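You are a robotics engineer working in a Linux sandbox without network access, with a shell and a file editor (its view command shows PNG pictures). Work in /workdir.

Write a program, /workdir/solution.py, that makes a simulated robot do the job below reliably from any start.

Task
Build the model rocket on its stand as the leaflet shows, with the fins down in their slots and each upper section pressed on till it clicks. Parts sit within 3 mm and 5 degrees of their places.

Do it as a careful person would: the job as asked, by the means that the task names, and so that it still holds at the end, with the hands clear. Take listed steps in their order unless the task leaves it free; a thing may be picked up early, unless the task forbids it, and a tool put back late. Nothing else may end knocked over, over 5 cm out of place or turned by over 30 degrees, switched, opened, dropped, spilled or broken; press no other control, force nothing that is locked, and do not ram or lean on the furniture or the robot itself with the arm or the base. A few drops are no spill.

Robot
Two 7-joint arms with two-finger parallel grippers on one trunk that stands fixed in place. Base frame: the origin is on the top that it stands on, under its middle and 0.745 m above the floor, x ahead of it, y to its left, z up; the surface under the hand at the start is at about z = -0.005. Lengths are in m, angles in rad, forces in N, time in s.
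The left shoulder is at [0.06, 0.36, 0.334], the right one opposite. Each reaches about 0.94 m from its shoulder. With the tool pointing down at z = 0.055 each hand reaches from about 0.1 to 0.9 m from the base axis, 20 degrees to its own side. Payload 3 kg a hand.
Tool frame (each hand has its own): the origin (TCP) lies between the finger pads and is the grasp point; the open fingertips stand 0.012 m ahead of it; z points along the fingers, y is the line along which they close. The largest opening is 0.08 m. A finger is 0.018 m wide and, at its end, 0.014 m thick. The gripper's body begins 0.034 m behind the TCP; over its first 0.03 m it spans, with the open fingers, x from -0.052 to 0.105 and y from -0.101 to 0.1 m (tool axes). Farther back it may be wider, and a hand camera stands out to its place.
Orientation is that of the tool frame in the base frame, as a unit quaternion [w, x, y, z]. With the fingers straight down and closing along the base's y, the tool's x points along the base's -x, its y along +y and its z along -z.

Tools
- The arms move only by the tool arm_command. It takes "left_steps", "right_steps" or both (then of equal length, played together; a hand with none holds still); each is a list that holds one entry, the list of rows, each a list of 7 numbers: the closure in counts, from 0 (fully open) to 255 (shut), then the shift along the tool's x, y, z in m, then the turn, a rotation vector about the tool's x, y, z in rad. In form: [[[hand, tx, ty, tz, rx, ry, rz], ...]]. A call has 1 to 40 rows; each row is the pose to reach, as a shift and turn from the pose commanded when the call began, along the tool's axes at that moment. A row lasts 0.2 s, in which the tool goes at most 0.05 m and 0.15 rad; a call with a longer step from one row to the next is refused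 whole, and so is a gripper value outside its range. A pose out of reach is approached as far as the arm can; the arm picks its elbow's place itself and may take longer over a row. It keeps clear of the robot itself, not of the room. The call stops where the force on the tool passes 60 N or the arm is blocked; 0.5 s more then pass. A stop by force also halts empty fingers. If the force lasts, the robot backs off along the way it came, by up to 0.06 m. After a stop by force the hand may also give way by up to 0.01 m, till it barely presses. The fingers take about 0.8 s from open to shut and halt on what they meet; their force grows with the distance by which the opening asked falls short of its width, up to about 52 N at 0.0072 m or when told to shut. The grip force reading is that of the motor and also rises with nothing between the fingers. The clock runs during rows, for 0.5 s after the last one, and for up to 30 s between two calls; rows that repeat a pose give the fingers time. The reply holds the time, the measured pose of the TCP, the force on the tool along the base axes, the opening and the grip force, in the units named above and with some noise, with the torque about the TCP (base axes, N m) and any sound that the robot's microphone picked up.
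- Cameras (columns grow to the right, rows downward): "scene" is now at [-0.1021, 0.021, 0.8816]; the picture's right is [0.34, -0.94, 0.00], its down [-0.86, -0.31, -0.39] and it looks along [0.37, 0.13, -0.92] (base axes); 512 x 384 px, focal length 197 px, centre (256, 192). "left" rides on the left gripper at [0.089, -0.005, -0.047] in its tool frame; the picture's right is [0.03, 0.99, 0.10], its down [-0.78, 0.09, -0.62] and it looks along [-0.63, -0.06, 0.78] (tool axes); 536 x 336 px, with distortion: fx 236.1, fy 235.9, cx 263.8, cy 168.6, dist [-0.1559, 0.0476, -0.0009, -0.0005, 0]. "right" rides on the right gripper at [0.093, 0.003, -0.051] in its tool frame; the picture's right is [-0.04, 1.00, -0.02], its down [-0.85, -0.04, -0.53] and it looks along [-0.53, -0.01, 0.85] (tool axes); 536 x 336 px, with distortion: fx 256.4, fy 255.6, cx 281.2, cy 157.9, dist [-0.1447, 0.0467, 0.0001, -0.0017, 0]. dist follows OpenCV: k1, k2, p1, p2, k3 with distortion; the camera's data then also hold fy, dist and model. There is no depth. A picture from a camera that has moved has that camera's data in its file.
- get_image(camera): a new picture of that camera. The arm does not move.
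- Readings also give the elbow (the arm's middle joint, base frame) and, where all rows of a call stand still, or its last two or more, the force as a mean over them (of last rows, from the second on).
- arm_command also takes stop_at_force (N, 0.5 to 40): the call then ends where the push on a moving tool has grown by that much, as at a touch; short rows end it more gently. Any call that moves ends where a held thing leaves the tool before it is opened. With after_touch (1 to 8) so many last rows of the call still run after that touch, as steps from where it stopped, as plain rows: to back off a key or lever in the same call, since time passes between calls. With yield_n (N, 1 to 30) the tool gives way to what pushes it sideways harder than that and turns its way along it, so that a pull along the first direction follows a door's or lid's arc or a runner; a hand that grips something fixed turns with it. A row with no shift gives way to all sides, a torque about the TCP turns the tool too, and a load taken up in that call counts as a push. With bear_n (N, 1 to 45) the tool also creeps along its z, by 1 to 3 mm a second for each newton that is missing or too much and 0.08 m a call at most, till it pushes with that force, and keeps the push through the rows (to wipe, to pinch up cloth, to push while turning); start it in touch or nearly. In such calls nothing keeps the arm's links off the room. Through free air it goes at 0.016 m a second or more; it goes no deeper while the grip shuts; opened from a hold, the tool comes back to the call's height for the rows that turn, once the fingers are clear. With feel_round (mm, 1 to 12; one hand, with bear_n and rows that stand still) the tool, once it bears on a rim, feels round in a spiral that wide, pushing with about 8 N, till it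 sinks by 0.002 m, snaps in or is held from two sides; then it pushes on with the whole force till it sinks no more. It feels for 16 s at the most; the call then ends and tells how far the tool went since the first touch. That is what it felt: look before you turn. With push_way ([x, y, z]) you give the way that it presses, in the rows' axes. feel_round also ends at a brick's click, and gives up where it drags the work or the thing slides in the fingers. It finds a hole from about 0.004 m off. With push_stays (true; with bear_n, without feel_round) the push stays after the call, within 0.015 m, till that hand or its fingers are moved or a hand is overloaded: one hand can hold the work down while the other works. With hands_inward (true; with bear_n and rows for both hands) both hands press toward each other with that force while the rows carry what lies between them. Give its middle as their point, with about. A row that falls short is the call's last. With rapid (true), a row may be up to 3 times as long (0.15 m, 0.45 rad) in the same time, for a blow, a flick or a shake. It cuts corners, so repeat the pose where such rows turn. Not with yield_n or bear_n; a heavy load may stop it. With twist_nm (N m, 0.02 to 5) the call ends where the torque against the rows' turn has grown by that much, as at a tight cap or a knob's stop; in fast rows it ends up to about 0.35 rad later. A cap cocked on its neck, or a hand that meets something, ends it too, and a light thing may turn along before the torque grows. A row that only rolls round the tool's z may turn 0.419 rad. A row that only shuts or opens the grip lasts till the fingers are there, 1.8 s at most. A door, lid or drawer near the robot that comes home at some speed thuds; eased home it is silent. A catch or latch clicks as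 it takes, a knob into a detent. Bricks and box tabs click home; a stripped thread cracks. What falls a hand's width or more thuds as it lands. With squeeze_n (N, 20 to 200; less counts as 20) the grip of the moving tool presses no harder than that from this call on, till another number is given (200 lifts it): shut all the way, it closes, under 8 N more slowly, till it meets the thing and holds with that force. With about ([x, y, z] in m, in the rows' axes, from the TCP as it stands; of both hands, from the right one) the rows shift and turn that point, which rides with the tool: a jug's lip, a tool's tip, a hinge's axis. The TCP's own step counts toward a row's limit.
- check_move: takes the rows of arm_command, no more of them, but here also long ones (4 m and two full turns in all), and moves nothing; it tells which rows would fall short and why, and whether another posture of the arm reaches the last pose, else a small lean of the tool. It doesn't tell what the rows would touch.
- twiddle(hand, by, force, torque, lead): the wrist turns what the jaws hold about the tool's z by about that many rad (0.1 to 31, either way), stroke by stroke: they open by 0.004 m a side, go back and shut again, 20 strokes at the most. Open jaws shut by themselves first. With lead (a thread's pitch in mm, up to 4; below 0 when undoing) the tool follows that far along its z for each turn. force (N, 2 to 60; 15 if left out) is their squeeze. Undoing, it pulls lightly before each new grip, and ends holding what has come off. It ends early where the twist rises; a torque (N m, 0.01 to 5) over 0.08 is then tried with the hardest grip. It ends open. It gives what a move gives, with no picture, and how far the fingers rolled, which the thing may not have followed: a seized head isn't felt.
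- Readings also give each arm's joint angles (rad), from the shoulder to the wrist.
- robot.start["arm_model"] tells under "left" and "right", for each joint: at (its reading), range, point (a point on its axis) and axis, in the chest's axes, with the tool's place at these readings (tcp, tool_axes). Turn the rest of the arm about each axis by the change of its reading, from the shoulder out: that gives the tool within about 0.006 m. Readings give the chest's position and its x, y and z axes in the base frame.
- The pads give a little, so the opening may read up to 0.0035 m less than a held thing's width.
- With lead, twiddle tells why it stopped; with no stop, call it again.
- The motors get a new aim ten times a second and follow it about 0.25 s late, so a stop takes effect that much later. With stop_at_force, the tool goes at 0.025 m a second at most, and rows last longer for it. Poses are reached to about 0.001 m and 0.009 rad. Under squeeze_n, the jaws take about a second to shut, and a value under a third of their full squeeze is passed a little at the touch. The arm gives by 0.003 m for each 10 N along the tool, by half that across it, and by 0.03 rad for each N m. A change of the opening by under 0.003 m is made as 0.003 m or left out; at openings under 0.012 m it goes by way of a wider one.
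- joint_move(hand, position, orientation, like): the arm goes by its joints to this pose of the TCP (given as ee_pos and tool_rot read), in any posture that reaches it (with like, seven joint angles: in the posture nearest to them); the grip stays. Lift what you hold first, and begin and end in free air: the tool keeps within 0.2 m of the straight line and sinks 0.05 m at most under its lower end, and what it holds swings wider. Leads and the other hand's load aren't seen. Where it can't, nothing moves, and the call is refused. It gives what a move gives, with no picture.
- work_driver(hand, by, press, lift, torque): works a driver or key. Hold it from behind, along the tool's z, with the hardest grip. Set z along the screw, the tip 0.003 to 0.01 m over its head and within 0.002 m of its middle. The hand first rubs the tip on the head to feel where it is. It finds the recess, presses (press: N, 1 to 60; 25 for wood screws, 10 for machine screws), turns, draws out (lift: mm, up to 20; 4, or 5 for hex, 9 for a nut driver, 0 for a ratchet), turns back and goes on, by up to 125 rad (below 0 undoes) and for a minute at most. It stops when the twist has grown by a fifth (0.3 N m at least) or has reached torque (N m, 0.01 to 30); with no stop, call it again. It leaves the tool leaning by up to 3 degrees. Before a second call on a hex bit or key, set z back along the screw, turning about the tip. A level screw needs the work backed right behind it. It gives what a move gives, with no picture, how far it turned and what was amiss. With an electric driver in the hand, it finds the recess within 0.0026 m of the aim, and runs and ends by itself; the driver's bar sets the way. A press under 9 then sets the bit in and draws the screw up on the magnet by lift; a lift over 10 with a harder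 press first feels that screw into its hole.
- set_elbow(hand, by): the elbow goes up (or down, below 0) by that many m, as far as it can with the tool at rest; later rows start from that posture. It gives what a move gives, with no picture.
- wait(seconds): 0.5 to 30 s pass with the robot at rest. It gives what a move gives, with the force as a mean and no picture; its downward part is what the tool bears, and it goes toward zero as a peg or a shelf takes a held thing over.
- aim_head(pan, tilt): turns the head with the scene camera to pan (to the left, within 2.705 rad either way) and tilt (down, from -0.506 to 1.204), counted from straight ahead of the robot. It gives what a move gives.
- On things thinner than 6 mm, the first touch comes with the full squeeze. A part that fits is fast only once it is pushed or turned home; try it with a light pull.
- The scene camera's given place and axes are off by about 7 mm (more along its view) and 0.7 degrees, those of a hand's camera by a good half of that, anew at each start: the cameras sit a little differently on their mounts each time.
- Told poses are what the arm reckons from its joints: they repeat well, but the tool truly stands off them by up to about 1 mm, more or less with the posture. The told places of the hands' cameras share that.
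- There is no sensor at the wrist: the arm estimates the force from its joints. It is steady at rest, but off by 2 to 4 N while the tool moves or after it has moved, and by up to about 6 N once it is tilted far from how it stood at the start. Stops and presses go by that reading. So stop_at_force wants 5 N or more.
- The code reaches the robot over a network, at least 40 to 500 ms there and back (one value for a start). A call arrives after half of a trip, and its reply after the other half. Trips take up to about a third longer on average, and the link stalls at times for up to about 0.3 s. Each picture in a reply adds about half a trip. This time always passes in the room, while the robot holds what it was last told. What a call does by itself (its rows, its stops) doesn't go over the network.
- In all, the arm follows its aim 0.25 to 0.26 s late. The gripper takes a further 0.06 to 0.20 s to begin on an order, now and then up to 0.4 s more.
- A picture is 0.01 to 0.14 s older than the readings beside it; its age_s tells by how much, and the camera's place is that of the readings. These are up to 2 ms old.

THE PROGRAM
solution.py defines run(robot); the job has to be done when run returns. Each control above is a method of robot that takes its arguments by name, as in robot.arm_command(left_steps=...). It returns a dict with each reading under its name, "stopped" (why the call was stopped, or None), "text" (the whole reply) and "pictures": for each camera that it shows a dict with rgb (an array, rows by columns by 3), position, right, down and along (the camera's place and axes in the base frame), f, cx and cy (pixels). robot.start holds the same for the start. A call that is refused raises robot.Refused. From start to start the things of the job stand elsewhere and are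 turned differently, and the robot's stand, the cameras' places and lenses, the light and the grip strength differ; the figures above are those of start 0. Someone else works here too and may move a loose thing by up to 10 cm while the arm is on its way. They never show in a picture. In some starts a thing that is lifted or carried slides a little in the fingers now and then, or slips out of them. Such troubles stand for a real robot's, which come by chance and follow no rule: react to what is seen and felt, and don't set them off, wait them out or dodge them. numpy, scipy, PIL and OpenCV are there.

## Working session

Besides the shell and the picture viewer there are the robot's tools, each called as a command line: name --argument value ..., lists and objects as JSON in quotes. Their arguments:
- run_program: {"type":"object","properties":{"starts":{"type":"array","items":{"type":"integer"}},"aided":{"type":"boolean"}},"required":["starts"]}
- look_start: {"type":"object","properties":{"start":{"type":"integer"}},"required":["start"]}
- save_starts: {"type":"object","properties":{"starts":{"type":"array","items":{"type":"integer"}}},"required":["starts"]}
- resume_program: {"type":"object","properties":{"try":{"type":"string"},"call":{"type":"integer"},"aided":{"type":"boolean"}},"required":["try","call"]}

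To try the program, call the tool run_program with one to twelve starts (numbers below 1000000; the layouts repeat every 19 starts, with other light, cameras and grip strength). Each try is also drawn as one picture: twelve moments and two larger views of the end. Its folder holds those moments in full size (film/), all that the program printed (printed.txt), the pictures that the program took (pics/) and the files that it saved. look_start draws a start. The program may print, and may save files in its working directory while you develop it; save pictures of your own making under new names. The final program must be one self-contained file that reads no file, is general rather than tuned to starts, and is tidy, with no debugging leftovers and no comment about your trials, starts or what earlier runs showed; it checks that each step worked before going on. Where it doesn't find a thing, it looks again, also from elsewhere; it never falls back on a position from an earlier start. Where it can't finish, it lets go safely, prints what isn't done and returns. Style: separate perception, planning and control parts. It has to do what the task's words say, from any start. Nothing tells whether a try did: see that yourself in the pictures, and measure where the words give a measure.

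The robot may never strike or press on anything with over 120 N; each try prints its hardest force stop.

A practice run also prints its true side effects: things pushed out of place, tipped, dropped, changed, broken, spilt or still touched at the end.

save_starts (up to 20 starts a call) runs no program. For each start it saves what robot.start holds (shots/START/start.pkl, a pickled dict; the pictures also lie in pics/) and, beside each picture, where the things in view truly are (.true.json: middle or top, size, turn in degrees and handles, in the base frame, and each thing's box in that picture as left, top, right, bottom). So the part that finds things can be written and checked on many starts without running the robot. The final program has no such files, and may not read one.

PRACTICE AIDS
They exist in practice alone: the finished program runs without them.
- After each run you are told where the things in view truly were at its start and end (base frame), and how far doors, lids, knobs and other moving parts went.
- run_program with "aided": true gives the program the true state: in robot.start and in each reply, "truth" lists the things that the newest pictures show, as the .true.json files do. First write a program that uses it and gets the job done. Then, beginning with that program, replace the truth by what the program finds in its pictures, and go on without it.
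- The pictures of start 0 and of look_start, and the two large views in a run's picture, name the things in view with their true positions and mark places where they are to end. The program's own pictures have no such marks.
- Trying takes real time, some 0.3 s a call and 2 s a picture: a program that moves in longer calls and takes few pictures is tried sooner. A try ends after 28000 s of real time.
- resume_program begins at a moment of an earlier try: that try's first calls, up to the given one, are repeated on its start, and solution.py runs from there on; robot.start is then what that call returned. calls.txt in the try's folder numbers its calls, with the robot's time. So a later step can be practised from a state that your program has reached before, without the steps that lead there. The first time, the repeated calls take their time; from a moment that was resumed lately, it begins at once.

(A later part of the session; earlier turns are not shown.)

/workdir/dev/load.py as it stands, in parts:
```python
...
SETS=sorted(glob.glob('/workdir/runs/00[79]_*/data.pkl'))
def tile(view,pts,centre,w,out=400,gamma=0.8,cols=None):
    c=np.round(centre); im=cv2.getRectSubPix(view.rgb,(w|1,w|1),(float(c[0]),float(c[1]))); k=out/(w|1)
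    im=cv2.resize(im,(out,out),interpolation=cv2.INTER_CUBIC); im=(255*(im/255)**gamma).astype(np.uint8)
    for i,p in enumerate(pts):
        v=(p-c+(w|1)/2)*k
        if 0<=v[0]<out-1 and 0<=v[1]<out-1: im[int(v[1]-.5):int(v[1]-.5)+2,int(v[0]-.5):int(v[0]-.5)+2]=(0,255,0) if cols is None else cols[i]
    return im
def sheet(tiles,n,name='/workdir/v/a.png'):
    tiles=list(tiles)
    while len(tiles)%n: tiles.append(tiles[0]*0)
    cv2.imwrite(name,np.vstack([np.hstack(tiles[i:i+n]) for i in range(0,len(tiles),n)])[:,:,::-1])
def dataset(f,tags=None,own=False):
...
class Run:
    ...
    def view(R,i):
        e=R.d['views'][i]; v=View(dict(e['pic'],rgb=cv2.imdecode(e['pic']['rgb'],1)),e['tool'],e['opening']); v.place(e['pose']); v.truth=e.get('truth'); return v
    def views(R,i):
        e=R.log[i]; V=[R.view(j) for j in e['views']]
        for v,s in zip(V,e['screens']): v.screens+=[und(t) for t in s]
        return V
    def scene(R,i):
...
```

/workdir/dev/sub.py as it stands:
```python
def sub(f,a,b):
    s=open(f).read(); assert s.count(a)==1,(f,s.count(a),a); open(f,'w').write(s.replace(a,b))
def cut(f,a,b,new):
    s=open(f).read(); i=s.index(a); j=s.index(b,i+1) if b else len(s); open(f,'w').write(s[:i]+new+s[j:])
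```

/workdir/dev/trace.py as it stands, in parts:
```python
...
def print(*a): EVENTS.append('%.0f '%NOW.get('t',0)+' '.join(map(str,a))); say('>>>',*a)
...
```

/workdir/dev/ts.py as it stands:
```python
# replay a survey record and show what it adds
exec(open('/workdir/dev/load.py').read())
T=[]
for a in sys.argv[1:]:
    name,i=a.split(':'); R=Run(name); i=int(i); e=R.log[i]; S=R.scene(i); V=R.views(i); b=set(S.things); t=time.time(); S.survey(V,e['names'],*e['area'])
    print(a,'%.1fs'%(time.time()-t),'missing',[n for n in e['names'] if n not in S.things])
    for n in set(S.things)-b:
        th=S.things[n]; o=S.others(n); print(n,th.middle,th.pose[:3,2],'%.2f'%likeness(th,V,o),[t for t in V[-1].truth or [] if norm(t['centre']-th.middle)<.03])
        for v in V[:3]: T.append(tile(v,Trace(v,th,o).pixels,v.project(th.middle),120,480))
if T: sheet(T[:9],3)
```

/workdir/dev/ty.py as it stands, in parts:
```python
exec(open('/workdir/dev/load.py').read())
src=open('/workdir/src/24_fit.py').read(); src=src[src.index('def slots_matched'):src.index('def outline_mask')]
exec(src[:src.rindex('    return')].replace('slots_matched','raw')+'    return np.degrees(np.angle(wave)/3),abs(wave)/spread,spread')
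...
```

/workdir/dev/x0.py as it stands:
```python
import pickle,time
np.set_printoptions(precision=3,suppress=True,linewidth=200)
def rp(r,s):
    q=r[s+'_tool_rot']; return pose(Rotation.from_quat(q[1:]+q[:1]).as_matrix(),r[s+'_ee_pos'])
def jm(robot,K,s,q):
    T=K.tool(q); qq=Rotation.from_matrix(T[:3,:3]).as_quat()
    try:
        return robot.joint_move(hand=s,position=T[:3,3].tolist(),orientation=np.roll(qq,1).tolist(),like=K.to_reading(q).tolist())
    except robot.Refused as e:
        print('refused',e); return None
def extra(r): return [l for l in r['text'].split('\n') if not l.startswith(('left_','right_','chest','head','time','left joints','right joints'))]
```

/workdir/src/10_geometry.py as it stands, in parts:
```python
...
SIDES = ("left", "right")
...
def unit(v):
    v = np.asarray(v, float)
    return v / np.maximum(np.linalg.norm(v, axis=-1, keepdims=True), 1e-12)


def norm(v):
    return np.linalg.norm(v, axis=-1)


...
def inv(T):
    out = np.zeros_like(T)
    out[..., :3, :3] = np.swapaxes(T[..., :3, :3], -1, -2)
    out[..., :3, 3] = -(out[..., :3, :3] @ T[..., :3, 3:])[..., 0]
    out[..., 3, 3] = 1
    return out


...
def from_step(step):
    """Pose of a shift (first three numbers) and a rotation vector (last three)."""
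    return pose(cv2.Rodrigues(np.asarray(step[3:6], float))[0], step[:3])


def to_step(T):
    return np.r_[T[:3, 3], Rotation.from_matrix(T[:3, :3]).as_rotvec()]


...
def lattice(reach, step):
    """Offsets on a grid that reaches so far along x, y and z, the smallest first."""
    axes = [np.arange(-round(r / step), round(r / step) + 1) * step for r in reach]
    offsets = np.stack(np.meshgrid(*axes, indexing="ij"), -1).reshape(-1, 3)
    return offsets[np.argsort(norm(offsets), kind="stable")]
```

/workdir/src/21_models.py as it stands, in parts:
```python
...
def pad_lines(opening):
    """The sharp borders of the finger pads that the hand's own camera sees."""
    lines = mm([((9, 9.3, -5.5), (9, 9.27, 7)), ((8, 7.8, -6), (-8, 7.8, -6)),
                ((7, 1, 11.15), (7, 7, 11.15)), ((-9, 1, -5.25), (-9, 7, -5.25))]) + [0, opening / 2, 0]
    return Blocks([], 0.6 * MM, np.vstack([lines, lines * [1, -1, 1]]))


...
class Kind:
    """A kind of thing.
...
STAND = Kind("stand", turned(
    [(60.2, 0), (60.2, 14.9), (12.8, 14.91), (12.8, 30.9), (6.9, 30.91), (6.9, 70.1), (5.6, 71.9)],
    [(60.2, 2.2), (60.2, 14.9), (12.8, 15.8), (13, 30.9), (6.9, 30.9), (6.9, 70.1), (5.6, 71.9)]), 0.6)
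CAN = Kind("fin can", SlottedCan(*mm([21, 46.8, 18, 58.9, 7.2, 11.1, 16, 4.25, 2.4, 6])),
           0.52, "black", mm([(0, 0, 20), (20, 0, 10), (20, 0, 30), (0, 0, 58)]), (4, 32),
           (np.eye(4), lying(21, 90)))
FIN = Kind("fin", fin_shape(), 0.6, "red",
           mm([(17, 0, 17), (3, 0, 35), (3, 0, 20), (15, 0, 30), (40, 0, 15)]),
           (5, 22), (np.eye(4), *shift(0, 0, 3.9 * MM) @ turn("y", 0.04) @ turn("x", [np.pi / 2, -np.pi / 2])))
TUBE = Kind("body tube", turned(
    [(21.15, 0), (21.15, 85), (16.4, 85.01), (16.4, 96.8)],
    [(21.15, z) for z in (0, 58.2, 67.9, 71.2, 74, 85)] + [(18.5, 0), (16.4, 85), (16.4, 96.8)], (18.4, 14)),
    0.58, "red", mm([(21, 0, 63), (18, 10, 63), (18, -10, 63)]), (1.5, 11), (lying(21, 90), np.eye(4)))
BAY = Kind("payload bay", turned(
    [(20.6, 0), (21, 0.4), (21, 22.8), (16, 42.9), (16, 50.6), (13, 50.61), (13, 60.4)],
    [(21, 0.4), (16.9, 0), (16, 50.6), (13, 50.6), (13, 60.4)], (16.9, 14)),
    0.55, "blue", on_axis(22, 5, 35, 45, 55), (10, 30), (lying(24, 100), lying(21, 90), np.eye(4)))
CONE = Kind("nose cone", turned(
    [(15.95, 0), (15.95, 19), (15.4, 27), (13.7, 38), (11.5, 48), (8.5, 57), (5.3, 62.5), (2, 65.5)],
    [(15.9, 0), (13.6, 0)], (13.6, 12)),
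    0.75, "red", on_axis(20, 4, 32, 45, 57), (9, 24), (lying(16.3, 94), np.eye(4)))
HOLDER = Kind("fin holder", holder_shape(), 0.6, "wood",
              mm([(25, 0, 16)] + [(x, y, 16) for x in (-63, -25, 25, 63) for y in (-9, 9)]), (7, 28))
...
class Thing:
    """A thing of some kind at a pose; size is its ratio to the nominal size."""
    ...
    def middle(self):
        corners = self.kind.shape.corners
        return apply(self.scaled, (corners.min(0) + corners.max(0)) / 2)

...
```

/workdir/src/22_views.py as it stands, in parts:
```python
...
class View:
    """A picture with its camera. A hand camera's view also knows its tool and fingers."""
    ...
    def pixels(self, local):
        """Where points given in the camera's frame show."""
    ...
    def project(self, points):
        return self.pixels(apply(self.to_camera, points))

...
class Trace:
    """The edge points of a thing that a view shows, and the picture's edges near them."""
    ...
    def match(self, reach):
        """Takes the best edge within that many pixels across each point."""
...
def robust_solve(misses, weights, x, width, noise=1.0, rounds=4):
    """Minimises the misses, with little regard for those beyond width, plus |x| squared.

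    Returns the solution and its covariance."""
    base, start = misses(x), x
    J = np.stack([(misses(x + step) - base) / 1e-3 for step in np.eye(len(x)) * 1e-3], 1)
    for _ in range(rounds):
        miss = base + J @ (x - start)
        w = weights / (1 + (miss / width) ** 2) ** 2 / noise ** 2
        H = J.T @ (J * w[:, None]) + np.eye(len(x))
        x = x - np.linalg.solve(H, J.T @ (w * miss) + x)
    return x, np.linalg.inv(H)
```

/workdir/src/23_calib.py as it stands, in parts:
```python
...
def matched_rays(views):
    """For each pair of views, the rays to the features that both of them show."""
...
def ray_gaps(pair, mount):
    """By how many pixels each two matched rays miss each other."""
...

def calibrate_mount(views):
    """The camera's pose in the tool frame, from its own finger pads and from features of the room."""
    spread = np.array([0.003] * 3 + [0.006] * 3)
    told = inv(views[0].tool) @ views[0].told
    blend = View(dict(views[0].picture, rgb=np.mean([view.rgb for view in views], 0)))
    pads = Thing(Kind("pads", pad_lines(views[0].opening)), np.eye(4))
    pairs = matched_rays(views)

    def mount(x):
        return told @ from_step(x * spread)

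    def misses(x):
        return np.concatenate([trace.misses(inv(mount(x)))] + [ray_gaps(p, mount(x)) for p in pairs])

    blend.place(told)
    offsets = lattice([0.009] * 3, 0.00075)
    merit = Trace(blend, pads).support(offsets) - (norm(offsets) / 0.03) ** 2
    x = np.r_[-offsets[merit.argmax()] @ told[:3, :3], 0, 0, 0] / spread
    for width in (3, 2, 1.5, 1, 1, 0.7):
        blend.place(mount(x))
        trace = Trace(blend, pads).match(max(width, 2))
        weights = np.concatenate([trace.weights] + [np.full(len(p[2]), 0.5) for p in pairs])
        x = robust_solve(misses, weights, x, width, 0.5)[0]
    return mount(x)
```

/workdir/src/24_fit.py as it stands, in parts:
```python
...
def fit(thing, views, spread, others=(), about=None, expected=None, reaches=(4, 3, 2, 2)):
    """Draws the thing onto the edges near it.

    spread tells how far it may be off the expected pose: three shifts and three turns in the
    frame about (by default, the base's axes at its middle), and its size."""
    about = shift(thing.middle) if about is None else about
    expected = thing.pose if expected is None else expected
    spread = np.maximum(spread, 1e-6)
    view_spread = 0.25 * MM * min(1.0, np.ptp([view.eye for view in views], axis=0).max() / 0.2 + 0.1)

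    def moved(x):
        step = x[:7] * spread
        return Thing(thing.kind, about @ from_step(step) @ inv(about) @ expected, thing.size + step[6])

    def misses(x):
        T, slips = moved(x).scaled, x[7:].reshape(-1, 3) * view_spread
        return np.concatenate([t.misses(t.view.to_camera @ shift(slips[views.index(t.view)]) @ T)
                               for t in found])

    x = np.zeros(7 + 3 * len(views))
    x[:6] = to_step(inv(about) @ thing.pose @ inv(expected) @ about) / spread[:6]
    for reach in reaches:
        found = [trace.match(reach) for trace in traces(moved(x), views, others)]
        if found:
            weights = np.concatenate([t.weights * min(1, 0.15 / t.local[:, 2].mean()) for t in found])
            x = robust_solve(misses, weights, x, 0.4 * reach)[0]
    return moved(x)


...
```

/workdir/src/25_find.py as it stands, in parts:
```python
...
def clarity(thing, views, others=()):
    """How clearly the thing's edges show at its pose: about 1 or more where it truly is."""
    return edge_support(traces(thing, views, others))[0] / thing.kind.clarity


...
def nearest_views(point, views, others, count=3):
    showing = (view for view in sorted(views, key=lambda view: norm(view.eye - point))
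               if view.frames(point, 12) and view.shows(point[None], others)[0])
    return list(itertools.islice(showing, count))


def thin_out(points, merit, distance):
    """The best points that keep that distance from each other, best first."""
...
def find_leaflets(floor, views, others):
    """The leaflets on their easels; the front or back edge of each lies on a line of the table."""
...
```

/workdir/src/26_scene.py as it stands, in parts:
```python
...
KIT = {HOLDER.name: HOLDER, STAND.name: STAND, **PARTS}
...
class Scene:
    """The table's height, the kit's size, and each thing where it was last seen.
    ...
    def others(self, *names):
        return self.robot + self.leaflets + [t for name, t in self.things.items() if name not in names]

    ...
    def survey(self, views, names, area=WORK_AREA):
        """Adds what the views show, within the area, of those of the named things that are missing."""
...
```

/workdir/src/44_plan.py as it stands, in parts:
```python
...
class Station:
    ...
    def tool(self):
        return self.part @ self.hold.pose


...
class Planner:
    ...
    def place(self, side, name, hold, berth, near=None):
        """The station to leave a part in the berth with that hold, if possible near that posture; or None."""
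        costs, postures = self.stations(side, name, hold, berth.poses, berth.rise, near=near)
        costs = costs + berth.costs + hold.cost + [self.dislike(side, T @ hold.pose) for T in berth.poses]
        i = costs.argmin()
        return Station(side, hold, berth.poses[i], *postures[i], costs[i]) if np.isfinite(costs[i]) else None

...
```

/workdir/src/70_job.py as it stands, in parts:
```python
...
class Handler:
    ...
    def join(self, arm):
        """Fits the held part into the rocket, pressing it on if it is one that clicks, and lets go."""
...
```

```bash
cd /workdir && export OMP_NUM_THREADS=1 OPENBLAS_NUM_THREADS=1 && cat > dev/tb.py <<'EOF'
# margins of the first survey: best true and best false candidate of each kind
exec(open('/workdir/dev/load.py').read())
TN={'rocket stand':STAND,'fin can':CAN,'body tube':TUBE,'payload bay':BAY,'nose cone':CONE,'fin holder':HOLDER,'rocket fin':FIN}
def cases():
    for f in SETS:
        def g(f=f):
            st,V,T,cal=dataset(f,('raised','survey')); return V,[(t.kind,t.middle) for t in T],cal['z']
        yield f.split('/')[-2],g
    for name in sorted(os.listdir('/workdir/runs')):
        if name[:3]>='018' and os.path.exists(f'/workdir/runs/{name}/log.pkl'):
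            def g(name=name):
                R=Run(name); V=R.views(0); L=[t for v in V for t in v.truth or [] if t['name'] in TN]
                if not L:
                    S=R.scene([i for i,e in enumerate(R.log) if e['what']=='gauge'][0]); return V,[(t.kind,t.middle) for t in S.things.values()],S.floor
                return V,[(TN[t['name']],np.array(t['centre'])) for t in L],[t['foot_top_z'][0] for t in L if t['name']=='rocket stand'][0]
            yield name,g
_ex=examine; SEEN=[]
def examine(*a):
    for m,t in _ex(*a): SEEN.append((m,t)); yield m,t
if __name__=='__main__':
  C=list(cases())
  C=C[int(sys.argv[1])::2] if len(sys.argv[1])==1 else [c for c in C if c[0] in sys.argv[1:]]
  for name,g in C:
    V,T,z=g(); SEEN.clear(); t=time.time(); S=Scene([(.06,.36,0),(.06,-.36,0)]); S.leaflets=find_leaflets(S.floor,V,S.robot); S.survey(V,KIT)
    def ok(t): return any(k is t.kind and norm(c-t.middle)<.015 for k,c in T)
    out=[]
    for k in (HOLDER,STAND,TUBE,CONE,BAY,CAN):
        out.append('%s %.2f/%.2f'%(k.name[-4:],max([m for m,t in SEEN if t.kind is k and ok(t)]+[0]),max([m for m,t in SEEN if t.kind is k and not ok(t) and not any(kk is k and norm(c-t.middle)<.06 for kk,c in T)]+[0])))
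    print('%-12s %2.0fs dz %4.1f'%(name,time.time()-t,(S.floor-z)*1000),' '.join(out),'MISS' *(len(S.things)<9),[n for n in KIT if n not in S.things or not ok(S.things[n])],flush=True)
EOF
(python dev/tb.py 0 > /tmp/b0 2>&1 &  python dev/tb.py 1 > /tmp/b1 2>&1; wait); cat /tmp/b0 /tmp/b1 | sort
```

```text
007_start0   15s dz  0.1 lder 1.18/0.32 tand 1.04/0.49 tube 0.95/0.45 cone 1.03/0.48  bay 1.03/0.00  can 0.86/0.00  []
007_start1   14s dz -0.3 lder 1.21/0.44 tand 0.98/0.62 tube 0.94/0.27 cone 1.17/0.35  bay 0.94/0.18  can 0.88/0.57  []
007_start6   14s dz  2.0 lder 1.20/0.00 tand 0.99/0.35 tube 1.00/0.45 cone 1.00/0.50  bay 1.01/0.17  can 1.11/0.00  []
009_start10  13s dz -0.2 lder 1.24/0.28 tand 1.04/0.35 tube 1.05/0.31 cone 0.98/0.57  bay 1.17/0.16  can 0.97/0.00  []
009_start11  18s dz  0.5 lder 1.19/0.29 tand 0.94/0.35 tube 1.02/0.16 cone 0.97/0.43  bay 0.79/0.17  can 1.03/0.26  []
009_start13  14s dz  0.1 lder 1.10/0.67 tand 1.04/0.46 tube 1.10/0.40 cone 1.13/0.47  bay 1.11/0.33  can 0.97/0.45  []
009_start14  15s dz -0.5 lder 1.12/0.25 tand 1.07/0.45 tube 1.05/0.16 cone 0.98/0.59  bay 1.19/0.23  can 1.02/0.00  []
009_start16  18s dz  0.7 lder 1.11/0.00 tand 1.02/0.48 tube 0.93/0.14 cone 1.10/0.43  bay 0.85/0.55  can 0.90/0.22  []
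009_start17  13s dz -0.1 lder 1.11/0.51 tand 1.03/0.37 tube 1.02/0.49 cone 1.10/0.56  bay 1.05/0.23  can 1.01/0.32  []
009_start2   14s dz -0.7 lder 1.16/0.23 tand 1.06/0.46 tube 1.02/0.50 cone 1.07/0.53  bay 0.85/0.12  can 0.92/0.37  []
009_start3   13s dz  1.2 lder 1.06/0.40 tand 1.09/0.00 tube 0.93/0.38 cone 1.13/0.47  bay 1.05/0.33  can 0.94/0.30  []
009_start5   18s dz  0.9 lder 1.16/0.17 tand 1.01/0.45 tube 1.10/0.49 cone 1.08/0.33  bay 1.10/0.26  can 0.91/0.32  []
009_start8   12s dz  1.4 lder 1.12/0.12 tand 0.96/0.41 tube 1.04/0.38 cone 1.02/0.70  bay 0.90/0.22  can 0.99/0.55  []
018_start1   11s dz  1.9 lder 1.15/0.40 tand 0.98/0.50 tube 0.93/0.28 cone 1.15/0.31  bay 1.01/0.20  can 0.88/0.63  []
018_start11  19s dz  1.4 lder 1.18/0.30 tand 0.96/0.37 tube 1.00/0.17 cone 0.97/0.53  bay 0.78/0.30  can 1.06/0.19  []
018_start13  18s dz  0.6 lder 1.08/0.15 tand 1.02/0.46 tube 1.09/0.45 cone 1.21/0.47  bay 1.10/0.29  can 0.97/0.29  []
018_start6   17s dz  4.3 lder 1.20/0.00 tand 0.99/0.32 tube 1.00/0.56 cone 0.99/0.55  bay 1.00/0.17  can 1.06/0.00  []
019_start21  39s dz  1.1 lder 1.14/0.00 tand 1.02/0.42 tube 0.96/0.26 cone 1.05/0.54  bay 0.83/0.33  can 0.85/0.64  []
019_start22  34s dz  1.2 lder 0.97/0.46 tand 0.99/0.00 tube 0.91/0.35 cone 1.09/0.62  bay 0.95/0.22  can 0.82/0.65  []
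019_start23  15s dz -0.1 lder 1.10/0.00 tand 1.09/0.37 tube 1.04/0.27 cone 1.01/0.66  bay 0.97/0.24  can 0.98/0.00  []
019_start24  27s dz  5.0 lder 0.84/0.56 tand 0.71/0.46 tube 0.99/0.69 cone 1.00/0.48  bay 0.80/0.33  can 0.83/1.37 MISS ['stand', 'fin can', 'fin 3']
```

```bash
cd /workdir && export OMP_NUM_THREADS=1 OPENBLAS_NUM_THREADS=1 && python - <<'EOF'
__name__='x'; exec(open('/workdir/dev/tb.py').read())
g=dict(cases())['019_start24']; V,T,z=g(); print(z)
S=Scene([(.06,.36,0),(.06,-.36,0)]); S.floor=z; S.leaflets=find_leaflets(S.floor,V,S.robot); S.survey(V,KIT); print(S.floor,S.size)
for m,t in sorted(SEEN,key=lambda p:-p[0])[:22]:
    near=nearest_views(t.middle,V,S.others(t.kind.name),5)
    print('%.2f'%m,t.kind.name,t.middle,round(t.size,3),[len(Trace(v,t,S.robot+S.leaflets).points) for v in near],[len(Trace(v,t).points) for v in near],['%.2f'%clarity(t,[v],S.robot+S.leaflets) for v in near])
st=[t for m,t in SEEN if t.kind is STAND and norm(t.middle[:2]-[.146,-.122])<.02][0]
sheet([tile(v,Trace(v,st).pixels[::3],v.project(st.middle),110,480) for v in nearest_views(st.middle,V,(),6)],3)
EOF
```

```text
-0.01
-0.01 1.0
1.00 nose cone [0.363 0.092 0.003] 0.977 [118, 121, 192, 119, 210] [118, 121, 192, 119, 210] ['1.22', '0.92', '1.03', '0.86', '0.96']
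1.00 nose cone [0.363 0.092 0.003] 0.976 [118, 121, 192, 119, 210] [118, 121, 192, 119, 210] ['1.22', '0.92', '1.03', '0.86', '0.96']
1.00 nose cone [0.363 0.092 0.003] 0.976 [118, 121, 192, 119, 210] [118, 121, 192, 119, 210] ['1.22', '0.91', '1.03', '0.86', '0.96']
1.00 nose cone [0.363 0.092 0.003] 0.976 [118, 121, 192, 119, 210] [118, 121, 192, 119, 210] ['1.22', '0.91', '1.03', '0.87', '0.96']
0.99 body tube [0.184 0.04  0.011] 0.992 [487, 403, 549, 488, 542] [487, 403, 549, 488, 542] ['1.24', '0.91', '1.07', '0.52', '1.18']
0.85 payload bay [ 0.415 -0.001  0.009] 0.974 [228, 202, 257, 225, 267] [228, 202, 257, 225, 267] ['0.71', '0.78', '0.87', '1.10', '0.81']
0.83 fin can [0.28  0.206 0.019] 0.964 [512, 524, 519, 566, 572] [512, 524, 519, 566, 572] ['1.00', '0.69', '0.85', '0.91', '0.53']
0.76 fin holder [ 0.364 -0.147 -0.008] 1.022 [] [] []
0.76 fin holder [ 0.365 -0.149 -0.005] 0.99 [] [] []
0.71 stand [ 0.147 -0.12   0.029] 0.977 [376, 394, 401, 406] [376, 394, 401, 406] ['0.72', '1.02', '0.48', '0.50']
0.71 body tube [0.182 0.042 0.01 ] 0.986 [487, 374, 542, 485, 541] [487, 374, 542, 485, 541] ['0.80', '0.76', '0.74', '0.47', '0.79']
0.71 body tube [ 0.638 -0.643  0.014] 1.028 [] [] []
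0.70 fin can [0.28  0.206 0.019] 0.961 [532, 523, 494, 533, 559] [532, 523, 494, 533, 559] ['0.86', '0.59', '0.65', '0.67', '0.37']
0.68 fin can [0.521 0.092 0.01 ] 0.957 [194, 117] [540, 362] ['0.78', '0.36']
0.64 fin can [0.28  0.206 0.019] 0.959 [532, 524, 491, 537, 572] [532, 524, 491, 537, 572] ['0.87', '0.60', '0.65', '0.67', '0.43']
0.63 payload bay [0.413 0.001 0.012] 0.963 [217, 227, 235, 220, 255] [217, 227, 235, 220, 255] ['0.27', '0.77', '0.84', '0.63', '0.61']
0.62 fin can [-0.045 -0.256  0.012] 0.957 [377] [386] ['0.62']
0.59 stand [0.405 0.45  0.025] 0.98 [] [] []
0.59 fin holder [ 0.443  0.507 -0.001] 1.008 [126] [172] ['0.59']
0.59 payload bay [ 0.415 -0.001  0.001] 0.968 [226, 186, 255, 224, 270] [226, 186, 255, 224, 270] ['0.55', '0.47', '0.58', '0.71', '0.60']
0.58 fin can [0.6   0.189 0.011] 1.014 [169, 169] [363, 289] ['0.78', '0.67']
0.57 fin can [-0.038 -0.256  0.011] 0.914 [377] [386] ['0.57']
```

View /workdir/v/a.png

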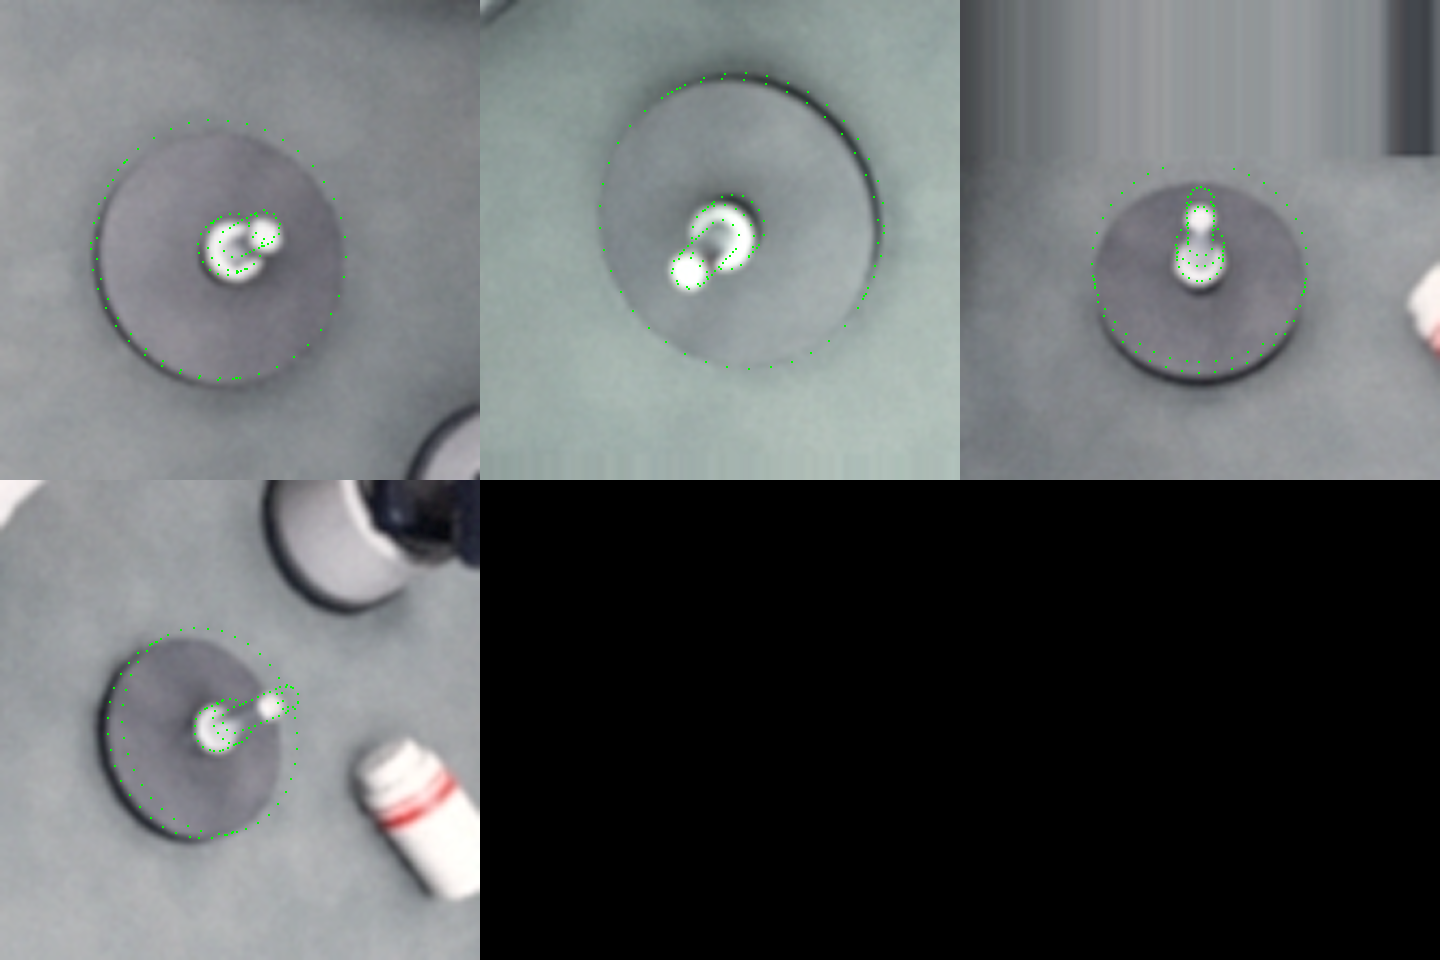

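```bash
cd /workdir && export OMP_NUM_THREADS=1 OPENBLAS_NUM_THREADS=1 && python - <<'EOF'
exec(open('/workdir/dev/load.py').read())
R=Run('019_start24'); V=R.views(0); e=R.log[0]
for v,j in zip(V,e['views']): v.side=R.d['views'][j]['side']; v.n=j
pairs=matched_rays(V)
def gaps(p):
    a,b,ra,rb=p; A,B=a.pose,b.pose
    u, v, base = ra @ A[:3, :3].T, rb @ B[:3, :3].T, unit(B[:3, 3] - A[:3, 3])
    au, av = np.cross(base, u), np.cross(base, v)
    return a.focal[0] * np.sum(au * v, 1) / np.hypot(norm(au), norm(av))
for p in pairs:
    g=gaps(p); m=np.median(g[abs(g)<8]) if (abs(g)<8).any() else 0; print(p[0].side[0],p[0].n,p[1].side[0],p[1].n,len(g),(abs(g-m)<1).sum(),'%.2f'%m)
T=[]
for side in SIDES:
    vs=[v for v in V if v.side==side]; blend=View(dict(vs[0].picture,rgb=np.mean([v.rgb for v in vs],0).astype(np.uint8))); blend.place(inv(vs[0].tool)@vs[0].pose)
    pads=Thing(Kind('pads',pad_lines(vs[0].opening)),np.eye(4)); P=Trace(blend,pads).pixels
    for h in (P[P[:,0]<268],P[P[:,0]>268]): T.append(tile(blend,h,h.mean(0),90,400))
sheet(T,4)
EOF
```

```text
l 0 l 2 98 48 -0.14
l 0 l 3 59 7 0.07
l 0 l 4 57 7 0.21
l 0 l 5 36 2 -7.98
l 0 r 1 56 12 0.75
l 0 r 6 42 2 0.15
l 0 r 7 73 22 0.33
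l 0 r 8 71 27 -2.88
l 0 r 9 244 146 1.85
l 2 l 3 52 16 -0.12
l 2 l 4 73 24 -0.00
l 2 l 5 31 8 -3.39
l 2 r 1 28 0 -1.63
l 2 r 6 31 5 2.20
l 2 r 7 36 3 1.41
l 2 r 8 43 11 -2.07
l 2 r 9 57 22 1.82
l 3 l 4 32 4 0.59
l 3 l 5 17 1 2.76
l 3 r 1 16 0 -0.11
l 3 r 6 25 4 2.06
l 3 r 7 26 0 -1.22
l 3 r 8 106 49 -0.78
l 3 r 9 34 10 1.56
l 4 l 5 51 16 0.01
l 4 r 1 18 2 4.60
l 4 r 6 28 1 -1.23
l 4 r 7 35 4 0.43
l 4 r 8 40 3 -1.39
l 4 r 9 48 9 0.99
l 5 r 1 23 1 6.73
l 5 r 6 15 1 2.13
l 5 r 7 11 0 0.00
l 5 r 8 18 1 1.62
l 5 r 9 34 2 -0.55
r 1 r 6 220 151 -1.00
r 1 r 7 300 228 0.08
r 1 r 8 43 7 1.31
r 1 r 9 94 34 0.16
r 6 r 7 92 58 -0.82
r 6 r 8 28 4 -1.64
r 6 r 9 37 9 0.04
r 7 r 8 53 8 0.57
r 7 r 9 145 88 0.20
r 8 r 9 39 10 -0.21
```

View /workdir/v/a.png

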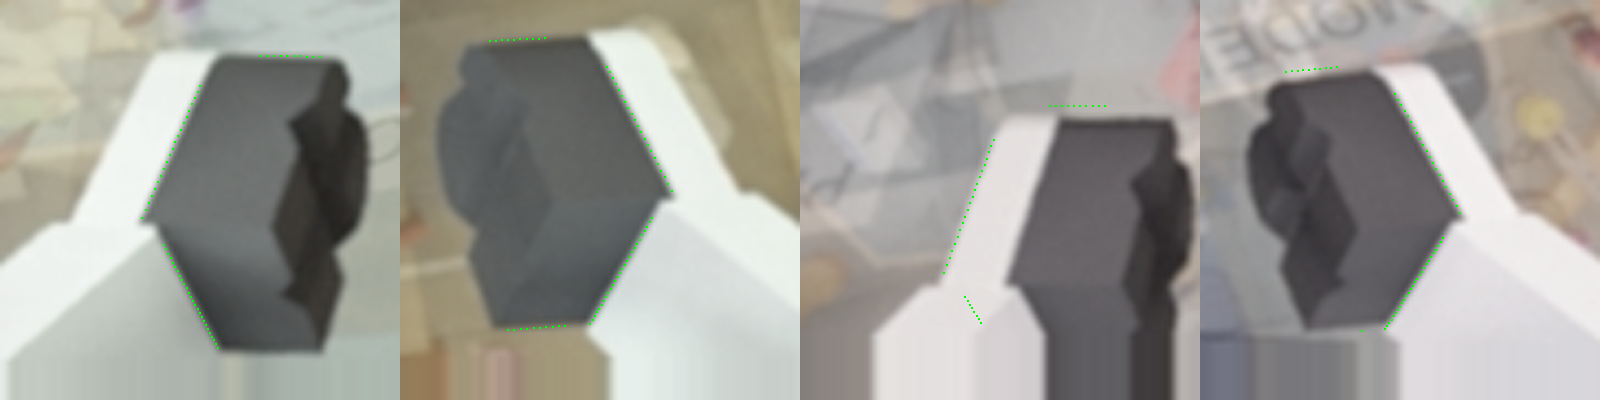

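```bash
cd /workdir && export OMP_NUM_THREADS=1 OPENBLAS_NUM_THREADS=1 && cat > /tmp/e.py <<'EOF'
exec(open('/workdir/dev/sub.py').read())
f='/workdir/src/23_calib.py'
cut(f,"def calibrate_mount",None,'''def calibrate_mount(views):
    """The camera's pose in the tool frame, from its own finger pads and from features of the room."""
    spread = np.array([0.003, 0.003, 0.005] + [0.006] * 3)
    told = inv(views[0].tool) @ views[0].told
    blend = View(dict(views[0].picture, rgb=np.mean([view.rgb for view in views], 0)))
    pads = Thing(Kind("pads", pad_lines(views[0].opening)), np.eye(4))
    pairs = matched_rays(views)

    def mount(x):
        return told @ from_step(x * spread)

    def gaps(x):
        return np.concatenate([[]] + [ray_gaps(pair, mount(x)) for pair in pairs])

    def pad_trace(x):
        blend.place(mount(x))
        return Trace(blend, pads)

    def refined(x):
        for width in (3, 2, 1.5, 1, 1, 0.7):
            trace = pad_trace(x).match(max(width, 2))
            weights = np.r_[trace.weights, np.full(len(gaps(x)), 0.5)]
            x = robust_solve(lambda x: np.r_[trace.misses(inv(mount(x))), gaps(x)], weights, x, width, 0.5)
        return x

    def merit(x):
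        return pad_trace(x).support(np.zeros((1, 3)))[0] * (20 + np.exp(-2 * gaps(x) ** 2).sum())

    shifts = lattice([0.012, 0.012, 0.0105], 0.00075) * [1, 1, 2]
    support = pad_trace(np.zeros(6)).support(-shifts @ told[:3, :3].T) - (norm(shifts / spread[:3]) / 10) ** 2
    good = support > 0.5 * support.max()
    guesses = thin_out(shifts[good], support[good], 0.004)[:6]
    return mount(max((refined(np.r_[guess, 0, 0, 0] / spread) for guess in guesses), key=merit))


''')
sub('/workdir/src/24_fit.py',"0.4 * reach)[0]","0.4 * reach)")
f='/workdir/src/22_views.py'
sub(f,'''plus |x| squared.

    Returns the solution and its covariance."""''','plus |x| squared."""')
sub(f,"return x, np.linalg.inv(H)","return x")
EOF
python /tmp/e.py; grep -n "robust_solve" src/*.py | wc -l; cat > dev/tk.py <<'EOF'
# calibration: new against logged, and with the told mount thrown off
exec(open('/workdir/dev/load.py').read())
rng=np.random.default_rng(1)
N=[n for n in sorted(os.listdir('/workdir/runs')) if n[:3]>='018' and os.path.exists(f'/workdir/runs/{n}/log.pkl')]
for name in N[int(sys.argv[1])::2]:
    R=Run(name); V=R.views(0); e=R.log[0]
    for side in SIDES:
        vs=[v for v,j in zip(V,e['views']) if R.d['views'][j]['side']==side]
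        old=inv(vs[0].tool)@vs[0].pose; told=inv(vs[0].tool)@vs[0].told; t=time.time(); new=calibrate_mount(vs); t=time.time()-t
        d=to_step(inv(old)@new); out=[]
        for k in range(5):
            err=from_step(np.clip(rng.normal(size=6)*1.6,-3,3)*[.003,.003,.005,.004,.004,.004])
            for v in vs: v.told=v.tool@new@err
            x=to_step(inv(new)@calibrate_mount(vs)); out.append('%.1f/%.2f'%(norm(x[:3])*1000,np.degrees(norm(x[3:]))))
        print(name,side[0],'%.1fs'%t,(to_step(inv(told)@new)[:3]*1000).round(1),'vs old',(d[:3]*1000).round(1),np.degrees(d[3:]).round(2),' '.join(out),flush=True)
EOF
(python dev/tk.py 0 > /tmp/b0 2>&1 &  python dev/tk.py 1 > /tmp/b1 2>&1; wait); cat /tmp/b0 /tmp/b1 | sort
```

```text
3
                       ~~~~~~~~~~~~~~~^^^^
                 ~~~^^^^^^^^^^^^^^^^^^^^^^^^^^^^^^^^^^^^^^^^^^^^^^^^^^^^^^^^^^^^^^^^^^^^^^^^^^^
    return mount(max((refined(np.r_[guess, 0, 0, 0] / spread) for guess in guesses), key=merit))
    x=to_step(inv(new)@calibrate_mount(vs)); out.append('%.1f/%.2f'%(norm(x[:3])*1000,np.degrees(norm(x[3:]))))
  File "/workdir/dev/tk.py", line 14, in <module>
  File "/workdir/src/23_calib.py", line 63, in calibrate_mount
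018_start1 l 0.6s [-2.4 -4.  -7.3] vs old [ 0.   0.1 -0. ] [ 0.03 -0.    0.  ] 0.5/0.27 0.0/0.02 0.1/0.04 0.3/0.15 0.5/0.25
018_start1 r 1.1s [ 2.3 -2.2  0.5] vs old [ 0. -0.  0.] [-0. -0. -0.] 0.1/0.07 0.0/0.01 0.0/0.02 0.0/0.00 0.0/0.02
018_start11 l 1.0s [-1.5  4.8  5.8] vs old [-0. -0.  0.] [-0.  0. -0.] 0.1/0.06 0.0/0.02 0.0/0.02 0.1/0.04 0.1/0.05
018_start11 r 0.9s [ 1.3 -0.8 -0.4] vs old [-0. -0.  0.] [-0. -0. -0.] 0.0/0.03 0.0/0.02 0.0/0.01 0.1/0.03 0.1/0.02
018_start13 l 0.9s [ 2.4 -0.5 -0.9] vs old [-0.  0. -0.] [ 0.  0. -0.] 0.0/0.01 0.0/0.02 0.1/0.03 0.1/0.02 0.1/0.03
018_start13 r 1.0s [ 0.8 -1.  -5.1] vs old [-0.  0. -0.] [0. 0. 0.] 0.0/0.01 0.0/0.01 0.0/0.01 0.0/0.00 0.0/0.01
018_start6 l 1.0s [ 3.4 -3.1  3.8] vs old [ 0. -0.  0.] [-0. -0.  0.] 0.1/0.04 0.1/0.03 0.1/0.04 0.0/0.02 0.0/0.01
018_start6 r 0.8s [ 3.   2.9 -0.6] vs old [-0.  0.  0.] [ 0. -0.  0.] 0.0/0.01 0.1/0.04 0.0/0.02 0.1/0.04 0.1/0.05
019_start21 l 1.0s [ 3.8 -8.3  2.3] vs old [ 0. -0.  0.] [-0. -0. -0.] 0.1/0.03 0.1/0.03 0.1/0.07 0.1/0.07 0.0/0.01
019_start21 r 1.3s [-1.  -0.6 -5.3] vs old [ 0.  0. -0.] [ 0.  0. -0.] 0.0/0.02 0.0/0.01 0.0/0.01 0.0/0.01 0.0/0.02
019_start22 l 1.2s [-0.   4.1 -1.8] vs old [-0.  0. -0.] [ 0.  0. -0.] 0.1/0.05 0.0/0.02 0.0/0.02 0.1/0.06 0.1/0.05
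019_start22 r 1.2s [ 1.4 -0.6 -6.1] vs old [-0.  0. -0.] [0.01 0.   0.  ] 0.2/0.09 0.0/0.02 0.0/0.01 0.1/0.03 0.1/0.07
019_start24 l 0.8s [-1.3 -0.4 -5.4] vs old [ 0.  0. -0.] [0. 0. 0.] 0.1/0.07 0.1/0.03 0.2/0.12 0.1/0.06 0.1/0.07
019_start24 r 0.9s [-3.4 -3.7 -7.4] vs old [-2.5 -2.5 -4.3] [0.09 0.07 0.32] 0.2/0.10 0.1/0.05 0.1/0.08 0.1/0.06 0.0/0.02
Traceback (most recent call last):
ValueError: max() iterable argument is empty
```

```bash
cd /workdir && export OMP_NUM_THREADS=1 OPENBLAS_NUM_THREADS=1 && cat > /tmp/e.py <<'EOF'
exec(open('/workdir/dev/sub.py').read())
f='/workdir/src/23_calib.py'
sub(f,"good = support > 0.5 * support.max()","good = np.argsort(-support)[:1000]")
EOF
python /tmp/e.py; python dev/ts.py 019_start24:2 | cut -c1-300; grep -v "reply\|stop" runs/019_start22/say.txt | cut -c1-220 | head -40
```

```text
019_start24:2 0.3s missing []
stand [0.495 0.178 0.032] [ 0. -0.  1.] 0.72 []
  46.4 survey 0 10 {'fin holder': [0.286, -0.157, 0.001], 'stand': [0.167, 0.108, 0.03], 'fin 1': [0.273, -0.202, 0.021], 'fin 2': [0.284, -0.157, 0.021], 'fin 3': [0.296, -0.112, 0.021], 'body tube': [0.352, -0.003, 0.0
  82.8 track 1 stand True [-0.8, -0.1, -1.6] [-0.0, -0.1, -0.0] clar 1.08 pts [303, 384]
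  82.8 gauge [-0.008  1.052] -> -0.0088 1.0472 [0.167 0.108 0.029]
  82.8 === STEP call 46 fin can
  82.8 --- reach call 46 fin can right lean -0 hold 0.0 cost 0.1 
  89.4 track 3 fin can False [0.0, 0.0, 0.0] [0.0, 0.0, 0.0] clar -0.02 pts [512]
  89.4 >>> Trying again: fin can is not where it was.
  89.4 === STEP call 51 fin can
 100.0 survey 4 3 {'fin can': [0.283, 0.107, 0.022]} missing []
 100.0 --- reach call 60 fin can right lean -0 hold 0.0 cost 0.2 
 109.5 track 5 fin can True [-0.1, 0.1, -0.4] [0.1, 0.2, -0.4] clar 1.31 pts [534]
 113.4 track 6 fin can True [-0.0, -0.1, 0.2] [0.1, 0.1, 0.1] clar 1.26 pts [534, 530]
 121.5 in_hand 7 fin can  [0.7, 0.3, -0.2] [-0.3, 0.2, -0.0] clar 1.19 w 0.0438
 125.9    DROP fin can [0.195 0.11  0.102]
 130.8 >>> Trying again: fin can has slipped out of the fingers.
 130.8 === STEP call 80 fin can
 144.8 survey 8 3 {} missing ['fin can']
 197.9 survey 9 8 {} missing ['fin can']
 230.1 survey 10 3 {} missing ['fin can']
 254.1 survey 11 3 {} missing ['fin can']
 275.3 survey 12 3 {} missing ['fin can']
 306.8 survey 13 3 {} missing ['fin can']
 334.0 survey 14 3 {} missing ['fin can']
 352.6 survey 15 3 {} missing ['fin can']
 375.9 survey 16 3 {} missing ['fin can']
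 406.6 survey 17 3 {} missing ['fin can']
 425.9    hop dev right [-2.676 -0.78  -0.742 -1.079  0.552  3.053 -0.077] [-2.332 -0.993 -0.645 -1.038 -0.803  3.002  0.829]
 456.7 survey 18 3 {} missing ['fin can']
 475.4    why it found no way there; nothing moved
 475.4    REFUSED hop left [ 2.665 -0.628  1.25  -0.864  0.974  1.468  0.667] [ 2.525 -1.158  0.889 -0.829 -0.766  1.388  1.28 ]
 497.0 survey 19 3 {} missing ['fin can']
 497.0 >>> Not done: fin can, fin 1, fin 2, fin 3, body tube, payload bay, nose cone not fitted, as fin can is nowhere to be seen.
```

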